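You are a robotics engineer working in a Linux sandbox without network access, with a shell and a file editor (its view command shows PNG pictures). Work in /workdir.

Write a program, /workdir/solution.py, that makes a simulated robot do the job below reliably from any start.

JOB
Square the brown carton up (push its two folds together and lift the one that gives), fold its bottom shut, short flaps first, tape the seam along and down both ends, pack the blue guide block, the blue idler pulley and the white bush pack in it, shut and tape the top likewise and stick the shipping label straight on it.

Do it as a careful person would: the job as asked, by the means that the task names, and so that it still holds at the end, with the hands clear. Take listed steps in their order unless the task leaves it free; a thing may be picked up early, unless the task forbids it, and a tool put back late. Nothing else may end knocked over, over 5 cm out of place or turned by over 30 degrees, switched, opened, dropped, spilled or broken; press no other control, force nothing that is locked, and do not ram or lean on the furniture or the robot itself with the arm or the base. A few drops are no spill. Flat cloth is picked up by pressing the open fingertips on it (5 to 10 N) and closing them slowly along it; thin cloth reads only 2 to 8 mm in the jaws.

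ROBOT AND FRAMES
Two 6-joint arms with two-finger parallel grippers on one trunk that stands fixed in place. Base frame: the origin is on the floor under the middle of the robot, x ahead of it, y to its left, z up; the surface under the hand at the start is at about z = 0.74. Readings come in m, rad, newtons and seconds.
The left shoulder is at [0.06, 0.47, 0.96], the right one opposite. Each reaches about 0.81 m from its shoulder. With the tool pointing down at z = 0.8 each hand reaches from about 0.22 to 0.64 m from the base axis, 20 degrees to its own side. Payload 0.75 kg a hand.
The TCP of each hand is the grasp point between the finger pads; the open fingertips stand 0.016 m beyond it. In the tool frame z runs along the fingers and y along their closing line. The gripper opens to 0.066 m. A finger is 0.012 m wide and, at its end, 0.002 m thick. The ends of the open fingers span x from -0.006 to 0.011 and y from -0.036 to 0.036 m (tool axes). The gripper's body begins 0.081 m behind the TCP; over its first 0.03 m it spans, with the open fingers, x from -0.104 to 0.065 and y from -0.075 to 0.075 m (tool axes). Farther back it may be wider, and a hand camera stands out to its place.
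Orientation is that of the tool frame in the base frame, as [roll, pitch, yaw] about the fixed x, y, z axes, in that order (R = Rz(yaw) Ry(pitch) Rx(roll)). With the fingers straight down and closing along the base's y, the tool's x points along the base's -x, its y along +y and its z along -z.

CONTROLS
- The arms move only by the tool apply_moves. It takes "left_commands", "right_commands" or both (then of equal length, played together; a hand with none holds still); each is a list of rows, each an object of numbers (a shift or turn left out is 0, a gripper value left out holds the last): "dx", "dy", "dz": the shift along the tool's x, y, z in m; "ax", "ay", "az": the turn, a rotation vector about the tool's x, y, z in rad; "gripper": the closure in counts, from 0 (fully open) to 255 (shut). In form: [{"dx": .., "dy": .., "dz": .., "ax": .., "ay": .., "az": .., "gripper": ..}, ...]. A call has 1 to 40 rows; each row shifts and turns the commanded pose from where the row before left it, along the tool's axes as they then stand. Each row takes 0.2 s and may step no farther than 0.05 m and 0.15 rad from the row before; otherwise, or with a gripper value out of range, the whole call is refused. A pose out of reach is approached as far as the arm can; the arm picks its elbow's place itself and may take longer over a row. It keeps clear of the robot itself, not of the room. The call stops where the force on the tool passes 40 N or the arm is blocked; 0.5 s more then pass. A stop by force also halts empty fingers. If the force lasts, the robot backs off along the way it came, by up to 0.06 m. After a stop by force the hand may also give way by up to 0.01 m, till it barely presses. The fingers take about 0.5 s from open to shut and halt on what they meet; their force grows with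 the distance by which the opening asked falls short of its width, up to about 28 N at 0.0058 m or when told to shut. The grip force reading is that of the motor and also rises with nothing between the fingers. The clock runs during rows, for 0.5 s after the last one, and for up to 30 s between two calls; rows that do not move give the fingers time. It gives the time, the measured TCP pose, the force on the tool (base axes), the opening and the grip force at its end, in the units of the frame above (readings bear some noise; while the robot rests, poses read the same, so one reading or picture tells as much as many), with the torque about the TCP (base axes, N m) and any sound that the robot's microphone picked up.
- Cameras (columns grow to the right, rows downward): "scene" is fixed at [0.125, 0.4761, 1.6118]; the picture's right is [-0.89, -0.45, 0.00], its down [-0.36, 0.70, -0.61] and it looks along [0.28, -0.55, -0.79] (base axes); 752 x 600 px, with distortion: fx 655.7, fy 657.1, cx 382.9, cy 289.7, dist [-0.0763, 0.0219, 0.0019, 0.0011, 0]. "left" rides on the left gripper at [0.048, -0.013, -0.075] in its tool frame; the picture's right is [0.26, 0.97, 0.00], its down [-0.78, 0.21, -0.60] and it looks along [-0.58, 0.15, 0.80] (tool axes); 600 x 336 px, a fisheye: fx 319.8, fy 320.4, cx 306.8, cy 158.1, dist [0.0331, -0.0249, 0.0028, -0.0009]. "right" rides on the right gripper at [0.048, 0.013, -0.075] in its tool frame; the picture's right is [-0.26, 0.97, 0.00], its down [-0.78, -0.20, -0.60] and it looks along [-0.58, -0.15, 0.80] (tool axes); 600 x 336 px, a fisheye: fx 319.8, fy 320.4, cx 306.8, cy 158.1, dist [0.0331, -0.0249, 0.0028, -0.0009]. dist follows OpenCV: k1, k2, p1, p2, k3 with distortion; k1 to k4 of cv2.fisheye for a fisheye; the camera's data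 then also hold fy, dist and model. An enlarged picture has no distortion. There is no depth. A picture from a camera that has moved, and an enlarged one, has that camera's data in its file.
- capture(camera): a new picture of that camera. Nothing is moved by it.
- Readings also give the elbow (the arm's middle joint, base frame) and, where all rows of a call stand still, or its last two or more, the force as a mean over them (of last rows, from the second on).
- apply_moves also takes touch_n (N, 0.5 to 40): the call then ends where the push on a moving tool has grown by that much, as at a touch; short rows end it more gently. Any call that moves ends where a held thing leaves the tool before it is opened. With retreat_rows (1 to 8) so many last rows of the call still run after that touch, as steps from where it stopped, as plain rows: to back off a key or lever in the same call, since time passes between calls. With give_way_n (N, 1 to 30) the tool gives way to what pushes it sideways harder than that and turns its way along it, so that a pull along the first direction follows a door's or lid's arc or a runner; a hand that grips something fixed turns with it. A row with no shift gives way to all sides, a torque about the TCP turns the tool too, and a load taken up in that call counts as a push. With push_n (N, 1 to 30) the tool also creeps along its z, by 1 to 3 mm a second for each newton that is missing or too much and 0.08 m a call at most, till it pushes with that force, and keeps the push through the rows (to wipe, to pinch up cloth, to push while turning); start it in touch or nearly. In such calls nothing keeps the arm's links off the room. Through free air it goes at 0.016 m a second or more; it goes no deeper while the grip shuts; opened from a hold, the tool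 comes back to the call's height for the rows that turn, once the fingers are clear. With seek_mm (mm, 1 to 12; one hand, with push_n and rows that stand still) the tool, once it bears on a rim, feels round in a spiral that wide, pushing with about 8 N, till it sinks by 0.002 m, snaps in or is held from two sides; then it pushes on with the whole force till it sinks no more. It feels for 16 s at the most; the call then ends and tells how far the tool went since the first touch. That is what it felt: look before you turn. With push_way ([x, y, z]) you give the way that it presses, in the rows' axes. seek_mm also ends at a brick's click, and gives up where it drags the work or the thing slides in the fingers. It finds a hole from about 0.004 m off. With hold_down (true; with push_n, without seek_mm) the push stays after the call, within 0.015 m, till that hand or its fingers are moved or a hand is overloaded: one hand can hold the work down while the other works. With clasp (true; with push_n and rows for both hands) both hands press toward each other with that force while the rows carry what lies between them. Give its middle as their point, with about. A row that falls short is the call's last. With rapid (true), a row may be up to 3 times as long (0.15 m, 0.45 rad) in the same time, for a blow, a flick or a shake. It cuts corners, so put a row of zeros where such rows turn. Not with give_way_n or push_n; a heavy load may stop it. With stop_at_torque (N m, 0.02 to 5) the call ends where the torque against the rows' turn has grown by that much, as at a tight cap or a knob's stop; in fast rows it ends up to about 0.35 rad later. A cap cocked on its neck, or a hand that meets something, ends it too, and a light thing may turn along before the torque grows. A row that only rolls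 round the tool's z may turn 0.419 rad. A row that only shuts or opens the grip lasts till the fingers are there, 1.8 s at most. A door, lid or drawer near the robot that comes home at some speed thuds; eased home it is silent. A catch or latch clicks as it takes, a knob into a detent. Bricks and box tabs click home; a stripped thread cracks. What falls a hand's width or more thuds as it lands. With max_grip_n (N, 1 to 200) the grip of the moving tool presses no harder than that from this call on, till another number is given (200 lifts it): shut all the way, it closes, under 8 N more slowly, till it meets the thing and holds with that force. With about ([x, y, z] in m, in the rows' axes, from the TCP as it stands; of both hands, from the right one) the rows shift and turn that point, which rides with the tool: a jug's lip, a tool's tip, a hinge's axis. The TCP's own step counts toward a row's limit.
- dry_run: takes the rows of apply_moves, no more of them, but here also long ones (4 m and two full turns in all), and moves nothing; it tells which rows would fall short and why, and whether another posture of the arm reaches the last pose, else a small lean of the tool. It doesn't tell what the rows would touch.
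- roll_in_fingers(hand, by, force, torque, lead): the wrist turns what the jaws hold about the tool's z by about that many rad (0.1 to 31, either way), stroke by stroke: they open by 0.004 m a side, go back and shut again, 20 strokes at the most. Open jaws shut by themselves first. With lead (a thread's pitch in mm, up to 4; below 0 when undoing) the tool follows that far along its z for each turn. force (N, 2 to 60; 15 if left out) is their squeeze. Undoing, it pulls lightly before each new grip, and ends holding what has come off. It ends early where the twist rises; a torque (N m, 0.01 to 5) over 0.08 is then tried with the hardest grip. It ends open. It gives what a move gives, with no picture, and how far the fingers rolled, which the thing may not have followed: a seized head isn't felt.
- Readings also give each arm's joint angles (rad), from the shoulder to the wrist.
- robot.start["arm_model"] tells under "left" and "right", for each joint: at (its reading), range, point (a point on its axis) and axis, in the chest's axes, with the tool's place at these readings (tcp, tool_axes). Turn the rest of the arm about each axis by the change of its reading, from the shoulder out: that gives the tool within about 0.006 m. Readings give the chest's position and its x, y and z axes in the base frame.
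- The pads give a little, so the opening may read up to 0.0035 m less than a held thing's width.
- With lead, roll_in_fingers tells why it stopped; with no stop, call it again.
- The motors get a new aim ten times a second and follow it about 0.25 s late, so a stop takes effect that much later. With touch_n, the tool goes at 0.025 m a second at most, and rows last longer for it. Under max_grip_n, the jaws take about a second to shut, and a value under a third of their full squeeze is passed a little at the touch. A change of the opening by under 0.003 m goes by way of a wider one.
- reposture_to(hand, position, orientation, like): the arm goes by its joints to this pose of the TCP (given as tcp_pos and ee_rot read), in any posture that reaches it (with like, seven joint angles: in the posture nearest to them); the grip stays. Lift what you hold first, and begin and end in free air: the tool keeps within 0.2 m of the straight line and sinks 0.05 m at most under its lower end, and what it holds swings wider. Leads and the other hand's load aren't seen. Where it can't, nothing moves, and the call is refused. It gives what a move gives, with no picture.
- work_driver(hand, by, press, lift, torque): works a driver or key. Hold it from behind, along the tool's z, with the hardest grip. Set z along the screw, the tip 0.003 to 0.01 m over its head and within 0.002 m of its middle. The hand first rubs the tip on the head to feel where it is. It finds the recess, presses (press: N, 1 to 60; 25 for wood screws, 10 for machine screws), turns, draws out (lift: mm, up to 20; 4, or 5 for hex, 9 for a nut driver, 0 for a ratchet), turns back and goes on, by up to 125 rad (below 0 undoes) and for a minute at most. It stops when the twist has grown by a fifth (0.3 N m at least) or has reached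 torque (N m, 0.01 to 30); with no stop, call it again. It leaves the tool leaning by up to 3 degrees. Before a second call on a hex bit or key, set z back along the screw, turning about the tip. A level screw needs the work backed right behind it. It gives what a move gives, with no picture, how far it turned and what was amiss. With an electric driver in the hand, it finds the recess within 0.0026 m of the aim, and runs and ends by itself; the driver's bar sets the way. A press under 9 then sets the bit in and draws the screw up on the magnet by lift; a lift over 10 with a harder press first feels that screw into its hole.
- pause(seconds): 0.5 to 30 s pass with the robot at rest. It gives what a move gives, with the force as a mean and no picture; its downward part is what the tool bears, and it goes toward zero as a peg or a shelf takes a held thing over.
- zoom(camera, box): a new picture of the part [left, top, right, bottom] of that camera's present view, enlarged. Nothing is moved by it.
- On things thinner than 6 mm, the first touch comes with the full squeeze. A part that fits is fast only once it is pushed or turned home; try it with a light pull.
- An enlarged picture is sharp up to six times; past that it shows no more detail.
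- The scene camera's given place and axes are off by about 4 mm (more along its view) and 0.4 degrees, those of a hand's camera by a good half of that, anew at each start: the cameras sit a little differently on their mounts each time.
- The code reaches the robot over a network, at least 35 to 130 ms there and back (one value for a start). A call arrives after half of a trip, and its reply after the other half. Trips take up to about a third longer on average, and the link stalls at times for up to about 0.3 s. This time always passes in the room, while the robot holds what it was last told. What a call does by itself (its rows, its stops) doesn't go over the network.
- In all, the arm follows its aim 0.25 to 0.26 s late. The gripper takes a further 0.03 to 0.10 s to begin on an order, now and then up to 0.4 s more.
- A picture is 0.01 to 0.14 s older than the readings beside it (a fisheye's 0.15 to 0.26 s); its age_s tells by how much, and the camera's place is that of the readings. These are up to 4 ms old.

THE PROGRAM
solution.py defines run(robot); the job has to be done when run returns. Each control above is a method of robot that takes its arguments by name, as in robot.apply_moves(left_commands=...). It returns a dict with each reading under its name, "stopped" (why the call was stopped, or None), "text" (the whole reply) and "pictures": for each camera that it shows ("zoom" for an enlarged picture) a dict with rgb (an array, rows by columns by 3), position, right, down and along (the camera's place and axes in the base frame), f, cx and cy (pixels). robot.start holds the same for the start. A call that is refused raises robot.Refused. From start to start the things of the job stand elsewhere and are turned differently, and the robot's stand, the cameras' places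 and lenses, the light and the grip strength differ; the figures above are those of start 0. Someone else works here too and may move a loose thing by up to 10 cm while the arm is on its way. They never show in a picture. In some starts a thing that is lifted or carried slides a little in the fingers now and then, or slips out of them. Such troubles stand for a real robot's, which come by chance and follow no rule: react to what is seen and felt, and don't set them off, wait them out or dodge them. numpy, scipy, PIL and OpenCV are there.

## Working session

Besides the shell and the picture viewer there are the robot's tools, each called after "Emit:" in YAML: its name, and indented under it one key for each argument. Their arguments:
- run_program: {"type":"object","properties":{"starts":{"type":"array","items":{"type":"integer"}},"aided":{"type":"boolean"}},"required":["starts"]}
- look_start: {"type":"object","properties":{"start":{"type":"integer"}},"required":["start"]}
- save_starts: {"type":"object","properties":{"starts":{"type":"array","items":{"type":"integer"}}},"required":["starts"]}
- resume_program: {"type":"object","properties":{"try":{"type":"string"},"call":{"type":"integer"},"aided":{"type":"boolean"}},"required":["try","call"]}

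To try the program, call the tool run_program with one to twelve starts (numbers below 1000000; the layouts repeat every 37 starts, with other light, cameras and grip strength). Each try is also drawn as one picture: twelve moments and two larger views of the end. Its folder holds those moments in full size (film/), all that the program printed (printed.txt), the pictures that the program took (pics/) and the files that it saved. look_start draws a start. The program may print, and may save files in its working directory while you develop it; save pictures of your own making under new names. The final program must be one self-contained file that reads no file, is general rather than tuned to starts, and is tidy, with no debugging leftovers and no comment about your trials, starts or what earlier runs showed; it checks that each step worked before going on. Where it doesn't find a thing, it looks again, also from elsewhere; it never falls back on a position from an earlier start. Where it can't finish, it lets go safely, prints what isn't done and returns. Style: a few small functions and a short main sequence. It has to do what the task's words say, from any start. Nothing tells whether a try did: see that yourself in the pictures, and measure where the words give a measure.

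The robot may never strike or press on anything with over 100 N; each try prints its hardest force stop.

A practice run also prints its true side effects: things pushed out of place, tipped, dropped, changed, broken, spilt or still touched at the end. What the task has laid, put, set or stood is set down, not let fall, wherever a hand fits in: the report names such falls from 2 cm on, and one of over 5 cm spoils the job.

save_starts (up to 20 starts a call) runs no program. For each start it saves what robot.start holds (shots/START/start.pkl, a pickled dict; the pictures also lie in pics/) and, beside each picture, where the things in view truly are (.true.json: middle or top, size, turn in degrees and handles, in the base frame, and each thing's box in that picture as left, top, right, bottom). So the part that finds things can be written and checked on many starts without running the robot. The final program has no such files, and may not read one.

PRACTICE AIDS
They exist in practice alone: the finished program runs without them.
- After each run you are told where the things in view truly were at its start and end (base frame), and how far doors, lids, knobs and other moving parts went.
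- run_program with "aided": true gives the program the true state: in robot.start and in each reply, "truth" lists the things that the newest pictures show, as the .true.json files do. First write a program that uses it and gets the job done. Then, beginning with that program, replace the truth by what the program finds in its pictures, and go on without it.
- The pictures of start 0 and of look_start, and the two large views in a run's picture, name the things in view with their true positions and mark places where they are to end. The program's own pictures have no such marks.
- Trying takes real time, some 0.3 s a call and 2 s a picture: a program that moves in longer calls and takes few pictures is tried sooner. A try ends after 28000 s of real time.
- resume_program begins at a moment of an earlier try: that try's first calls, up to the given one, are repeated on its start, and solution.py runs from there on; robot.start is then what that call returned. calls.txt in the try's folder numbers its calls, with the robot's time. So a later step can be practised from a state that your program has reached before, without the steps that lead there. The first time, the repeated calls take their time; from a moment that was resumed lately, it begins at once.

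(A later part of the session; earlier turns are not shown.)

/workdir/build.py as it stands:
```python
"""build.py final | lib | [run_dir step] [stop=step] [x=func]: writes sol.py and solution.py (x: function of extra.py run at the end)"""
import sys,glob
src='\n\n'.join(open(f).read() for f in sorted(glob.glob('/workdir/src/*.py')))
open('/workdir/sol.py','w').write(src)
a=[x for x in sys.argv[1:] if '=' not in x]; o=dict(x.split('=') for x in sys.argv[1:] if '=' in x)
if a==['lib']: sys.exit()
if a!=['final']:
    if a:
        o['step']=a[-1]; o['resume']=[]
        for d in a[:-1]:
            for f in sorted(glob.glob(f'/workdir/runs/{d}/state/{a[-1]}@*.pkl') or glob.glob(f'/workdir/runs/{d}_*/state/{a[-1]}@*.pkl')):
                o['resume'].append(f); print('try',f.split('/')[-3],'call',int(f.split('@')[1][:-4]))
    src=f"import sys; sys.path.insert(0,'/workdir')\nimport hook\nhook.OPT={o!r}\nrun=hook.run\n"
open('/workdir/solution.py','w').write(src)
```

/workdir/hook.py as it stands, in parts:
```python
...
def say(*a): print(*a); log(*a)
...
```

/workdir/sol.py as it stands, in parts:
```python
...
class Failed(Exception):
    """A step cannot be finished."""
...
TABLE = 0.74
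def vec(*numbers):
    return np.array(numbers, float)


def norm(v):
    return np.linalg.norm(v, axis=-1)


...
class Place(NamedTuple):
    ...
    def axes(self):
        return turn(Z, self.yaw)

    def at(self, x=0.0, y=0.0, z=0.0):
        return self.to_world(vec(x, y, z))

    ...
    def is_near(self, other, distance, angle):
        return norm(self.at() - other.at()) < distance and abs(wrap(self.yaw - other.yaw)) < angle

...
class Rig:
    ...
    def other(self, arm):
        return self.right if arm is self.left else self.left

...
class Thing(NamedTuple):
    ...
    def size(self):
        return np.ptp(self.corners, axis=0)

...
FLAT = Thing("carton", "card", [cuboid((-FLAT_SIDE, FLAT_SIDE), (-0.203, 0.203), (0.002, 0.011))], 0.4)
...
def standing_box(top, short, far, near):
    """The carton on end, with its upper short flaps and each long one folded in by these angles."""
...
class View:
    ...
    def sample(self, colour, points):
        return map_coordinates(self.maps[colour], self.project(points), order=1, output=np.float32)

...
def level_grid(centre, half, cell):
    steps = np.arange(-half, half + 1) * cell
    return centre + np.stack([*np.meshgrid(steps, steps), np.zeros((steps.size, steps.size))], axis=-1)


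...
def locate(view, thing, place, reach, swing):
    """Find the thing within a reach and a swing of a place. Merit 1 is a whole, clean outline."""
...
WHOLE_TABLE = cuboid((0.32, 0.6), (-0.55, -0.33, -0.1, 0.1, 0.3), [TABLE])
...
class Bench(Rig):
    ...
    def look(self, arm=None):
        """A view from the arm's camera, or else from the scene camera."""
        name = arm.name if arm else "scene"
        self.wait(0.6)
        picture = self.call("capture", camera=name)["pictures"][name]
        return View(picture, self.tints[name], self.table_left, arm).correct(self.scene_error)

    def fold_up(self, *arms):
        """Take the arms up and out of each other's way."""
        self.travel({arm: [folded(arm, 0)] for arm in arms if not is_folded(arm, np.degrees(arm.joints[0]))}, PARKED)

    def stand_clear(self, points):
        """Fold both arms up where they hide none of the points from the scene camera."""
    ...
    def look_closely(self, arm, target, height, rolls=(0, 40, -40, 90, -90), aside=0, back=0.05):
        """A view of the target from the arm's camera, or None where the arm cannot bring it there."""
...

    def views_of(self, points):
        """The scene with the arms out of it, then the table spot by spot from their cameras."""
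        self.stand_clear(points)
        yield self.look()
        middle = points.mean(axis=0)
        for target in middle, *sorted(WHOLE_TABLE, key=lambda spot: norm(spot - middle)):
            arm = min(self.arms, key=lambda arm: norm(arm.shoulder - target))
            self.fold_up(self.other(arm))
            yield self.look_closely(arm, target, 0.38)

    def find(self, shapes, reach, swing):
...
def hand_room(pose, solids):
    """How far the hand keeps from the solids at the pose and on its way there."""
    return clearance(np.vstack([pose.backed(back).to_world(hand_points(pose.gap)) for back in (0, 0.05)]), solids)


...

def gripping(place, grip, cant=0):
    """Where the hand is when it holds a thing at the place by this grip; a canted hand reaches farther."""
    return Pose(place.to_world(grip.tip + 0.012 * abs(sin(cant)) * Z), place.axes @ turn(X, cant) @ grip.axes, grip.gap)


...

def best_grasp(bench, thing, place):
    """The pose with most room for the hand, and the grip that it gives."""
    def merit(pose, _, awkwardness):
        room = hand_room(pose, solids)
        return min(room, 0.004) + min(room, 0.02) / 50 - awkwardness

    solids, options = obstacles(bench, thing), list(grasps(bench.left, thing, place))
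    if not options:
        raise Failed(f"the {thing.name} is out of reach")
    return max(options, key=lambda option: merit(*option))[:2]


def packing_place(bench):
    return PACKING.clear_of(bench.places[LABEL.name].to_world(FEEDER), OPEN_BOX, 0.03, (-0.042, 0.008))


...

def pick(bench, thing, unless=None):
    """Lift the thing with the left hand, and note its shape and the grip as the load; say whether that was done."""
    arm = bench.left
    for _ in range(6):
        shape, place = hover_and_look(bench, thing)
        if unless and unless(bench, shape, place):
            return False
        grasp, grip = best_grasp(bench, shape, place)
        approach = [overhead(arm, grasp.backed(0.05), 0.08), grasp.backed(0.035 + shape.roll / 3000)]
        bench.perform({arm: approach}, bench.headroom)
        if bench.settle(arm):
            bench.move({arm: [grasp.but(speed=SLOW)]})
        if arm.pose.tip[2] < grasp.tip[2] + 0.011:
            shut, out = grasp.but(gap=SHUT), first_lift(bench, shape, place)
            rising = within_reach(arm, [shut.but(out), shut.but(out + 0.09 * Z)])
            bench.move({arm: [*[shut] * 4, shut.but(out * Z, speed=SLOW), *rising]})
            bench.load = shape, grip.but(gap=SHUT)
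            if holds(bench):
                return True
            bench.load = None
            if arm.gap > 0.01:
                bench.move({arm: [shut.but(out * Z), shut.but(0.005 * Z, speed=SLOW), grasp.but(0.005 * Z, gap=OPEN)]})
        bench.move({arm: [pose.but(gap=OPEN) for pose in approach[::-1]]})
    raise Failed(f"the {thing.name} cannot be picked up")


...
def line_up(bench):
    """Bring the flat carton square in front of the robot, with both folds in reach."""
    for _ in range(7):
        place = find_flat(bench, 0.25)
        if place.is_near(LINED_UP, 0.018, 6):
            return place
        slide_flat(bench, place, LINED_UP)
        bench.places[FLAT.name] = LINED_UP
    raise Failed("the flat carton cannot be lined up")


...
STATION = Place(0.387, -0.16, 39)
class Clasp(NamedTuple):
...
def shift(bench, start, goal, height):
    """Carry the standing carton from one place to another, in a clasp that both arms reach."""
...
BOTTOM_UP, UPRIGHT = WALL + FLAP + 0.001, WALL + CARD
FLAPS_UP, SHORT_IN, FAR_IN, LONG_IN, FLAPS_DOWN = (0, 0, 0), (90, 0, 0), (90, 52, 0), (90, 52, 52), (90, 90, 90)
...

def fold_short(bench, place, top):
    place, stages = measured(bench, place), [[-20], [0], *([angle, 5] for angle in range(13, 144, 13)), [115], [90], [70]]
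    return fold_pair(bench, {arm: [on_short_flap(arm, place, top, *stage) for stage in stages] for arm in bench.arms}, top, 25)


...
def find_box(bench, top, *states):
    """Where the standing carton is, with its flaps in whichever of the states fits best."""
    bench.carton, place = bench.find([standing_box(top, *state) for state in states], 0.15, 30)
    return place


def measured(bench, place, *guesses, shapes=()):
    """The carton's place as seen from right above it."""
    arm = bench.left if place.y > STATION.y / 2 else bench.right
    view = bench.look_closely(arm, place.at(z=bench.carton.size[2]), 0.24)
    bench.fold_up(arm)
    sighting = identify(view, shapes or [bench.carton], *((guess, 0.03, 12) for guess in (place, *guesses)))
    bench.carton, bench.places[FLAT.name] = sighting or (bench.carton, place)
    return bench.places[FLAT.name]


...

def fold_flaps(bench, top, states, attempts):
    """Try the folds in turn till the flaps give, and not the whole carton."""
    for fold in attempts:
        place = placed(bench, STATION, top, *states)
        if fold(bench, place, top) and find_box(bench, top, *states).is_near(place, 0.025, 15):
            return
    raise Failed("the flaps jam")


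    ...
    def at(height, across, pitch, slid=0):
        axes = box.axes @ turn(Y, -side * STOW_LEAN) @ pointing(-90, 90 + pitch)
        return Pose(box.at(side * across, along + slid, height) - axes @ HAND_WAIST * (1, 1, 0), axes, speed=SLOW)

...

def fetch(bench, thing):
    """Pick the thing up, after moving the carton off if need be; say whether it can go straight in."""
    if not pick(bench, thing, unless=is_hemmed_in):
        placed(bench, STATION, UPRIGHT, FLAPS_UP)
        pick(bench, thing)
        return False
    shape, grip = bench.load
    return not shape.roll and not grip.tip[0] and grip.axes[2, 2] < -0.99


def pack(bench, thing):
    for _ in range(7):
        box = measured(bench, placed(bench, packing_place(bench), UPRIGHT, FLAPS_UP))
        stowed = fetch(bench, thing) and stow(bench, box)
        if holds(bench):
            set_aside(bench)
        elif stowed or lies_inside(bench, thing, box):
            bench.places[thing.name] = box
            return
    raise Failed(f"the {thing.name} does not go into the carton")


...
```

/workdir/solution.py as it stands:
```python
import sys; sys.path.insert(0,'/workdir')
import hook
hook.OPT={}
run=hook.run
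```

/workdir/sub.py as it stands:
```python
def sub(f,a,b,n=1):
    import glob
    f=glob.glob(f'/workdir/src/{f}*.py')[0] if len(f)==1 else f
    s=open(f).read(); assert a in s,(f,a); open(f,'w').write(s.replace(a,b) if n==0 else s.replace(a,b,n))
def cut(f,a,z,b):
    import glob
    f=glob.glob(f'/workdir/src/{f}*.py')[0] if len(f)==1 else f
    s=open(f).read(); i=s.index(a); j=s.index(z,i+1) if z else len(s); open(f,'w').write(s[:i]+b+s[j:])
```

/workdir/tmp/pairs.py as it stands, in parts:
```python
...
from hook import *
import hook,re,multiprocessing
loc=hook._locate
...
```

```bash
cd /workdir; sed -i 's/import hook,re,/import glob,hook,re,/' tmp/pairs.py; time python3 tmp/pairs.py
```

```text
157
0 5.5 [11, 12, 12, 12, 13, 14, 17, 17]
0.05 5.3 [11, 11, 12, 12, 13, 14, 17, 17]
0.1 5.3 [11, 11, 12, 12, 13, 14, 17, 17]
0.2 5.3 [11, 11, 12, 12, 13, 14, 17, 17]
9 5.3 [11, 11, 12, 12, 13, 14, 17, 17]
125_start132/my/286_left.png 9 [(0.92, 0.73, 3, -1), (0.92, 0.74, 5, 0), (0.92, 0.74, 2, 0), (0.75, 0.74, 56, 1), (0.76, 0.73, 58, 0)]
125_start134/my/453_left.png 10 [(0.81, 0.55, 11, 0), (0.81, 0.55, 2, 0), (0.79, 0.55, 6, -2), (0.62, 0.55, 53, 0), (0.62, 0.55, 50, 0)]
125_start134/my/636_right.png 14 [(0.69, 0.61, 5, -1), (0.63, 0.51, 19, -2), (0.64, 0.51, 20, -1), (0.69, 0.61, 9, -1), (0.7, 0.61, 8, -1)]
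125_start135/my/338_left.png 9 [(0.83, 0.63, 4, 0), (0.82, 0.63, 5, 1), (0.82, 0.63, 6, 0), (0.64, 0.65, 53, 1), (0.64, 0.66, 51, 1)]
125_start143/my/308_left.png 9 [(0.82, 0.74, 2, -1), (0.83, 0.74, 2, 0), (0.79, 0.7, 3, 5), (0.65, 0.74, 50, 0), (0.65, 0.73, 51, 1)]
125_start144/my/294_left.png 9 [(0.85, 0.69, 15, 1), (0.87, 0.69, 12, 3), (0.77, 0.62, 9, 11), (0.69, 0.71, 58, 4), (0.7, 0.71, 61, 4)]
125_start144/my/318_left.png 10 [(0.8, 0.65, 14, 2), (0.81, 0.65, 14, 3), (0.75, 0.59, 4, 9), (0.64, 0.64, 62, 4), (0.64, 0.64, 61, 4)]
125_start144/my/343_left.png 11 [(0.79, 0.6, 11, 2), (0.79, 0.6, 12, 2), (0.77, 0.57, 12, 7), (0.62, 0.58, 64, 3), (0.62, 0.58, 63, 3)]
125_start144/my/370_left.png 12 [(0.78, 0.54, 11, 2), (0.78, 0.54, 11, 3), (0.7, 0.48, 8, 11), (0.61, 0.51, 61, 4), (0.61, 0.52, 62, 4)]
125_start145/my/284_left.png 9 [(0.9, 0.69, 2, 0), (0.89, 0.7, 4, 1), (0.89, 0.7, 3, 2), (0.72, 0.72, 48, 2), (0.73, 0.72, 49, 2)]
125_start145/my/310_left.png 10 [(0.89, 0.61, 2, 0), (0.88, 0.61, 5, 1), (0.74, 0.5, 12, 12), (0.72, 0.6, 53, 2), (0.72, 0.6, 52, 2)]
125_start145/my/334_left.png 11 [(0.88, 0.56, 2, 0), (0.88, 0.57, 4, 1), (0.79, 0.52, 10, 8), (0.7, 0.55, 47, 3), (0.72, 0.55, 46, 2)]
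125_start145/my/359_left.png 12 [(0.88, 0.48, 2, 0), (0.88, 0.49, 4, 1), (0.87, 0.49, 1, 2), (0.71, 0.46, 55, 2), (0.72, 0.46, 56, 1)]
126_start146/my/356_left.png 9 [(0.88, 0.77, 11, 0), (0.88, 0.77, 4, 3), (0.86, 0.77, 7, 3), (0.7, 0.77, 56, 3), (0.71, 0.77, 55, 3)]
126_start146/my/360_left.png 9 [(0.88, 0.76, 11, 0), (0.87, 0.76, 6, 2), (0.84, 0.75, 5, 5), (0.7, 0.78, 54, 2), (0.71, 0.78, 55, 3)]
126_start146/my/384_left.png 10 [(0.88, 0.71, 11, 0), (0.89, 0.71, 4, 2), (0.87, 0.7, 6, 3), (0.71, 0.7, 55, 3), (0.7, 0.7, 56, 2)]
126_start146/my/388_left.png 10 [(0.88, 0.71, 11, 0), (0.88, 0.72, 8, 2), (0.79, 0.65, 1, 9), (0.72, 0.69, 54, 2), (0.7, 0.69, 54, 3)]
126_start146/my/413_left.png 11 [(0.87, 0.67, 11, 0), (0.88, 0.68, 6, 2), (0.77, 0.58, 2, 11), (0.73, 0.64, 56, 2), (0.71, 0.63, 55, 4)]
126_start146/my/417_left.png 11 [(0.87, 0.65, 11, 0), (0.87, 0.65, 6, 3), (0.76, 0.57, 3, 11), (0.72, 0.63, 54, 3), (0.71, 0.63, 54, 3)]
126_start147/my/290_left.png 9 [(0.88, 0.68, 2, 0), (0.87, 0.68, 6, 1), (0.84, 0.65, 7, 6), (0.71, 0.68, 49, 1), (0.71, 0.69, 49, 2)]
126_start148/my/267_left.png 9 [(0.84, 0.73, 4, -1), (0.84, 0.73, 4, 0), (0.84, 0.73, 2, 0), (0.7, 0.71, 60, 0), (0.7, 0.72, 59, 0)]
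126_start148/my/293_left.png 10 [(0.77, 0.69, 4, 0), (0.77, 0.69, 3, 0), (0.77, 0.69, 4, 0), (0.64, 0.64, 63, 0), (0.64, 0.64, 63, 0)]
126_start148/my/317_left.png 11 [(0.74, 0.65, 4, -1), (0.74, 0.65, 3, 0), (0.73, 0.65, 2, 0), (0.58, 0.62, 62, 0), (0.57, 0.61, 61, -1)]
126_start148/my/341_left.png 12 [(0.72, 0.63, 4, 0), (0.71, 0.63, 5, 0), (0.71, 0.63, 3, 0), (0.62, 0.57, 62, 0), (0.62, 0.56, 61, 0)]
126_start149/my/284_left.png 9 [(0.86, 0.66, 4, 1), (0.87, 0.66, 6, 3), (0.87, 0.66, 7, 3), (0.7, 0.66, 53, 3), (0.71, 0.67, 53, 2)]
126_start150/my/288_left.png 9 [(0.9, 0.72, 2, -1), (0.9, 0.73, 2, 0), (0.83, 0.67, 1, 6), (0.72, 0.7, 51, 1), (0.74, 0.7, 52, 1)]
126_start150/my/324_left.png 10 [(0.9, 0.65, 1, 0), (0.9, 0.64, 5, 0), (0.83, 0.59, 4, 6), (0.75, 0.61, 58, 0), (0.72, 0.58, 59, 2)]
126_start152/my/248_left.png 9 [(0.88, 0.61, 6, -1), (0.87, 0.61, 9, 1), (0.86, 0.61, 14, 1), (0.69, 0.65, 48, 0), (0.7, 0.65, 48, 1)]
126_start152/my/270_left.png 9 [(0.88, 0.62, 3, 0), (0.87, 0.61, 8, 1), (0.87, 0.61, 9, 0), (0.73, 0.64, 51, 2), (0.73, 0.65, 50, 2)]
126_start152/my/297_left.png 10 [(0.86, 0.54, 3, -1), (0.86, 0.54, 8, 1), (0.76, 0.52, 8, 6), (0.71, 0.52, 55, 0), (0.71, 0.52, 54, 1)]
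126_start152/my/321_left.png 11 [(0.88, 0.5, 7, -2), (0.85, 0.5, 9, 0), (0.85, 0.5, 9, 0), (0.7, 0.47, 52, 0), (0.71, 0.47, 52, 0)]
126_start152/my/347_left.png 12 [(0.87, 0.43, 3, -1), (0.86, 0.44, 9, 0), (0.76, 0.4, 14, 6), (0.72, 0.45, 50, 1), (0.72, 0.45, 51, 1)]
126_start153/my/268_left.png 9 [(0.88, 0.59, 3, 2), (0.88, 0.6, 1, 1), (0.85, 0.57, 3, 6), (0.74, 0.59, 56, 1), (0.74, 0.6, 56, 1)]
126_start153/my/290_left.png 10 [(0.84, 0.54, 3, 3), (0.84, 0.54, 1, 2), (0.84, 0.54, 2, 2), (0.69, 0.51, 60, 1), (0.69, 0.5, 60, 2)]
126_start153/my/324_left.png 11 [(0.81, 0.46, 3, 2), (0.81, 0.47, 1, 1), (0.81, 0.46, 5, 0), (0.66, 0.45, 57, 1), (0.67, 0.47, 55, 1)]
126_start153/my/358_right.png 12 [(0.8, 0.62, 4, 2), (0.79, 0.63, 4, 1), (0.79, 0.62, 2, 1), (0.74, 0.47, 39, 0), (0.77, 0.48, 38, 2)]
126_start154/my/281_left.png 9 [(0.86, 0.65, 4, 0), (0.86, 0.66, 6, 2), (0.74, 0.58, 7, 12), (0.69, 0.64, 54, 1), (0.68, 0.65, 53, 1)]
126_start154/my/303_left.png 10 [(0.79, 0.57, 1, 0), (0.8, 0.58, 4, 2), (0.66, 0.51, 8, 13), (0.62, 0.55, 54, 1), (0.63, 0.55, 52, 3)]
126_start155/my/285_left.png 9 [(0.78, 0.67, 6, 0), (0.78, 0.67, 5, 2), (0.78, 0.67, 11, 2), (0.6, 0.69, 44, 2), (0.6, 0.69, 44, 2)]
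126_start39/my/300_left.png 9 [(0.77, 0.7, 5, 0), (0.77, 0.7, 3, 2), (0.63, 0.63, 6, 10), (0.67, 0.7, 53, 2), (0.67, 0.71, 54, 1)]
126_start39/my/325_left.png 10 [(0.74, 0.59, 3, -1), (0.74, 0.6, 2, 0), (0.63, 0.55, 5, 7), (0.61, 0.59, 57, 0), (0.61, 0.59, 57, 1)]
126_start39/my/351_left.png 11 [(0.7, 0.58, 4, 0), (0.7, 0.57, 2, 1), (0.62, 0.53, 6, 8), (0.56, 0.55, 51, 1), (0.56, 0.56, 53, 0)]
126_start44/my/281_left.png 9 [(0.86, 0.64, 3, 0), (0.85, 0.64, 7, 3), (0.77, 0.61, 5, 9), (0.68, 0.64, 49, 2), (0.68, 0.64, 48, 2)]
128_start146/my/325_left.png 9 [(0.88, 0.77, 11, 0), (0.89, 0.76, 7, 2), (0.88, 0.77, 9, 1), (0.72, 0.79, 58, 2), (0.73, 0.78, 58, 1)]
128_start146/my/345_left.png 9 [(0.89, 0.78, 11, 0), (0.88, 0.77, 8, 1), (0.81, 0.69, 3, 9), (0.72, 0.78, 59, 2), (0.73, 0.78, 57, 2)]
128_start146/my/365_left.png 9 [(0.89, 0.75, 10, 1), (0.89, 0.76, 6, 3), (0.89, 0.76, 7, 3), (0.71, 0.77, 57, 2), (0.73, 0.77, 58, 3)]
128_start146/my/385_left.png 9 [(0.87, 0.75, 11, 0), (0.88, 0.75, 6, 2), (0.88, 0.76, 7, 2), (0.73, 0.78, 59, 3), (0.72, 0.79, 57, 2)]
128_start146/my/405_left.png 9 [(0.89, 0.75, 11, 0), (0.89, 0.76, 6, 2), (0.88, 0.76, 8, 2), (0.72, 0.77, 56, 2), (0.73, 0.77, 55, 2)]
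128_start146/my/427_left.png 9 [(0.89, 0.77, 11, 1), (0.88, 0.77, 6, 2), (0.88, 0.77, 10, 2), (0.72, 0.78, 57, 2), (0.71, 0.77, 59, 3)]
128_start146/my/450_left.png 9 [(0.87, 0.74, 11, 0), (0.88, 0.76, 6, 2), (0.83, 0.71, 4, 7), (0.72, 0.78, 57, 1), (0.73, 0.78, 55, 2)]
128_start146/my/471_left.png 9 [(0.89, 0.75, 11, 0), (0.89, 0.75, 6, 2), (0.88, 0.76, 13, 2), (0.74, 0.77, 57, 1), (0.73, 0.77, 57, 2)]
128_start146/my/493_left.png 9 [(0.89, 0.76, 11, 0), (0.88, 0.77, 9, 2), (0.83, 0.71, 3, 7), (0.72, 0.78, 57, 2), (0.73, 0.77, 58, 1)]
128_start146/my/513_left.png 9 [(0.89, 0.76, 10, 1), (0.88, 0.77, 8, 1), (0.89, 0.77, 6, 2), (0.72, 0.77, 55, 1), (0.72, 0.77, 57, 2)]
128_start146/my/533_left.png 9 [(0.89, 0.75, 11, 0), (0.89, 0.76, 6, 1), (0.8, 0.68, 3, 9), (0.73, 0.79, 56, 2), (0.74, 0.78, 57, 1)]
128_start146/my/553_left.png 9 [(0.89, 0.76, 11, 0), (0.88, 0.76, 8, 2), (0.88, 0.76, 5, 3), (0.72, 0.78, 57, 2), (0.73, 0.78, 58, 2)]
128_start146/my/573_left.png 9 [(0.89, 0.76, 10, 0), (0.89, 0.77, 7, 2), (0.89, 0.76, 13, 2), (0.72, 0.78, 58, 2), (0.74, 0.77, 58, 2)]
128_start146/my/593_left.png 9 [(0.88, 0.76, 10, 1), (0.89, 0.76, 6, 2), (0.83, 0.72, 3, 7), (0.71, 0.78, 56, 3), (0.71, 0.77, 57, 3)]
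128_start151/my/313_left.png 9 [(0.4, 0.61, 9, 1), (0.4, 0.6, 11, 1), (0.4, 0.6, 17, 1), (0.28, 0.59, 25, 0), (0.28, 0.59, 27, 0)]
128_start151/my/377_left.png 11 [(0.38, 0.52, 8, 1), (0.39, 0.53, 11, 2), (0.38, 0.52, 8, 2), (0.25, 0.47, 33, 2), (0.28, 0.47, 37, 1)]
128_start151/my/422_right.png 12 [(0.69, 0.51, 5, 2), (0.66, 0.67, 7, 1), (0.66, 0.67, 8, 1), (0.69, 0.52, 45, 1), (0.69, 0.52, 46, 2)]
128_start151/my/438_right.png 13 [(0.7, 0.46, 10, 5), (0.67, 0.5, 42, 1), (0.68, 0.49, 43, 1), (0.59, 0.44, 61, 2), (0.59, 0.44, 61, 1), (0.58, 0.38, 55, 1), (0.58, 0.38, 56, 1)]
128_start151/my/457_right.png 13 [(0.5, 0.08, 36, -53), (0.75, 0.29, 49, -85), (0.47, 0.33, 56, 0), (0.44, 0.08, 23, -40), (0.47, 0.39, 43, 0), (0.32, 0.18, 31, -20), (0.46, 0.32, 45, 0)]
128_start151/my/467_right.png 13 [(0.73, 0.27, 60, 83), (0.62, 0.26, 52, -83), (0.42, 0.21, 61, -1), (0.58, 0.32, 79, -78), (0.41, 0.27, 56, 0), (0.56, 0.34, 71, -84), (0.43, 0.08, 38, 1)]
128_start151/my/474_right.png 13 [(0.73, 0.28, 57, 85), (0.61, 0.27, 52, -83), (0.37, 0.06, 7, -26), (0.55, 0.29, 75, -79), (0.37, 0.27, 50, 0), (0.55, 0.33, 70, -85), (0.38, 0.09, 41, 0)]
128_start156/my/296_left.png 9 [(0.87, 0.65, 1, 0), (0.86, 0.65, 1, 0), (0.86, 0.65, 2, 0), (0.72, 0.7, 46, -1), (0.73, 0.7, 47, -1)]
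128_start156/my/321_left.png 10 [(0.79, 0.56, 2, 0), (0.78, 0.56, 1, 0), (0.78, 0.56, 3, 0), (0.65, 0.57, 47, 0), (0.66, 0.57, 44, 0)]
128_start156/my/357_left.png 11 [(0.79, 0.49, 0, 0), (0.79, 0.49, 0, 0), (0.8, 0.49, 2, 0), (0.66, 0.48, 46, 1), (0.65, 0.48, 47, 1)]
128_start156/my/381_left.png 12 [(0.79, 0.44, 1, 0), (0.78, 0.44, 1, 0), (0.76, 0.44, 3, 2), (0.67, 0.43, 51, 0), (0.68, 0.42, 53, 0)]
128_start160/my/271_left.png 9 [(0.88, 0.72, 1, 0), (0.87, 0.72, 4, -1), (0.88, 0.72, 6, 0), (0.72, 0.78, 55, 0), (0.72, 0.79, 54, 0)]
128_start160/my/293_left.png 10 [(0.87, 0.65, 1, 0), (0.87, 0.65, 6, 0), (0.87, 0.65, 7, 0), (0.71, 0.68, 56, 1), (0.7, 0.68, 56, 0)]
128_start160/my/317_left.png 11 [(0.84, 0.62, 2, -1), (0.84, 0.62, 6, 0), (0.84, 0.62, 4, 0), (0.7, 0.62, 53, 1), (0.69, 0.62, 54, 1)]
128_start160/my/339_left.png 12 [(0.84, 0.56, 3, 0), (0.84, 0.56, 6, 0), (0.84, 0.56, 6, 0), (0.69, 0.56, 64, 1), (0.68, 0.56, 64, 0)]
128_start160/my/351_right.png 12 [(0.77, 0.59, 6, 0), (0.79, 0.59, 7, 1), (0.78, 0.59, 5, 0), (0.64, 0.54, 30, 0), (0.63, 0.54, 32, 1)]
real	0m54.755s
user	1m46.362s
sys	0m1.177s
```

```bash
cd /workdir; cat > tmp/e.py <<'E'
import sys; sys.path.insert(0,'/workdir')
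from sub import *
cut('g','def measured(','def fold_flaps(','''def measured(bench, top, states, *guesses):
    """The carton's place as seen from right above it, with its flaps in the state that the scene camera bears out."""
    def agreement(fit):
        return locate(scene, *fit, 0, 0)[1] + locate(view, *fit, 0, 0)[1] - 0.1 * (fit[1] is place)

    place, scene = bench.places[FLAT.name], bench.look()
    view = bench.glance(bench.left if place.y > STATION.y / 2 else bench.right, place.at(z=bench.carton.size[2]), 0.24)
    if view:
        shapes = [standing_box(top, *state) for state in states]
        fits = [(shape, locate(view, shape, guess, 0.03, 12)[0]) for shape in shapes for guess in (place, *guesses)]
        bench.carton, bench.places[FLAT.name] = max((bench.carton, place), *fits, key=agreement)
    return bench.places[FLAT.name]


def placed(bench, goal, top, *states):
    """The carton's place, after it has been moved to the goal if it stood off it."""
    for _ in range(4):
        place = find_box(bench, top, *states)
        if not place.is_near(goal, 0.018, 4):
            place = measured(bench, top, states, goal)
        if place.is_near(goal, 0.022, 4.7):
            return place
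        shift(bench, place, goal, top - 0.03)
    raise Failed("the carton does not stay within reach")


''')
sub('g','''def fold_short(bench, place, top):
    place, stages = measured(bench, place), [[-20], [0], *([angle, 5] for angle in range(13, 144, 13)), [115], [90], [70]]
''','''def fold_short(bench, place, top):
    place = measured(bench, place, top, (FLAPS_UP, SHORT_IN))
    stages = [-20], [0], *([angle, 5] for angle in range(13, 144, 13)), [115], [90], [70]
''')
sub('g','def measured(bench, top, states, *guesses):','def measured(bench, place, top, states, *guesses):')
sub('g','place, scene = bench.places[FLAT.name], bench.look()','scene = bench.look()')
sub('g','measured(bench, top, states, goal)','measured(bench, place, top, states, goal)')
sub('i','measured(bench, placed(bench, packing_place(bench), UPRIGHT, FLAPS_UP))','measured(bench, placed(bench, packing_place(bench), UPRIGHT, FLAPS_UP), UPRIGHT, [FLAPS_UP])')
sub('c','''    def views_of(''','''    def glance(self, arm, target, height):
        """A close look after which the arm is out of the way again."""
        view = self.look_closely(arm, target, height)
        self.fold_up(arm)
        return view

    def views_of(''')
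sub('c','''            arm = min(self.arms, key=lambda arm: norm(arm.shoulder - target))
            self.fold_up(self.other(arm))
            yield self.look_closely(arm, target, 0.38)
''','''            yield self.glance(min(self.arms, key=lambda arm: norm(arm.shoulder - target)), target, 0.38)
''')
# plain grips
sub('d','''def gripping(''','''def is_plain(grip):
    return not grip.tip[0] and grip.axes[2, 2] < -0.99


def gripping(''')
sub('d','''def best_grasp(bench, thing, place):
    """The pose with most room for the hand, and the grip that it gives."""
    def merit(pose, _, awkwardness):
        room = hand_room(pose, solids)
        return min(room, 0.004) + min(room, 0.02) / 50 - awkwardness
''','''def best_grasp(bench, thing, place, nudge=0):
    """The pose with most room for the hand, and the grip that it gives. For a plain grip it may nudge a neighbour this far."""
    def merit(pose, grip, awkwardness):
        room = hand_room(pose, solids)
        return min(room, 0.004) + min(room, 0.02) / 50 + nudge * is_plain(grip) - awkwardness
''')
sub('d','def pick(bench, thing, unless=None):','def pick(bench, thing, nudge=0, unless=None):')
sub('d','grasp, grip = best_grasp(bench, shape, place)\n        approach','grasp, grip = best_grasp(bench, shape, place, nudge)\n        approach')
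sub('i','def fetch(bench, thing):','def fetch(bench, thing, nudge):')
sub('i','pick(bench, thing, unless=is_hemmed_in)','pick(bench, thing, nudge, unless=is_hemmed_in)')
sub('i','not shape.roll and not grip.tip[0] and grip.axes[2, 2] < -0.99','not shape.roll and is_plain(grip)')
sub('i','''    for _ in range(7):
        box''','''    for attempt in range(7):
        box''')
sub('i','fetch(bench, thing) and','fetch(bench, thing, 0.003 * max(attempt - 1, 0)) and')
E
python3 tmp/e.py; cat >> extra.py <<'E'

def edge(b):
    grid = level_grid(vec(0.5, 0.2, TABLE), 80, 0.005)
    b.stand_clear(WHOLE_TABLE); s=b.look(); out=[]; ims=[]
    for v in s, b.glance(b.left, vec(0.42,0.38,TABLE), 0.38):
        bare = cv2.medianBlur(v.sample("table", grid), 5) > 0.5
        out.append((round(grid[bare.sum(axis=1) > 20, 0, 1].max()*1000), round(grid[0, bare.sum(axis=0) > 20, 0].min()*1000)))
    say('EDGE',out)
E
head -8 extra.py; python3 build.py stop=1 x=edge; grep -n "'stop'" hook.py
```

```text
from hook import *
def ends(b,top=BOTTOM_UP):
    p=b.places['carton']
    for a in b.arms:
        t=p.at(0,a.side*.12,top-.04)
        for d,h,x,r in itertools.product((.14,.1),(.12,.16,.2),(0,-.06,-.12,.06),(0,40,-40,90,-90)):
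            pose=eye_pose(a,t+p.axes@(x,a.side*d,h),t,r)
            if a.reaches(pose) and pose.tip[2]>TABLE+top+.02: break
118:        for i in range(first,int(OPT.get('stop',len(steps)))+1):
120:            if i==int(OPT.get('stop',len(steps))): break
```

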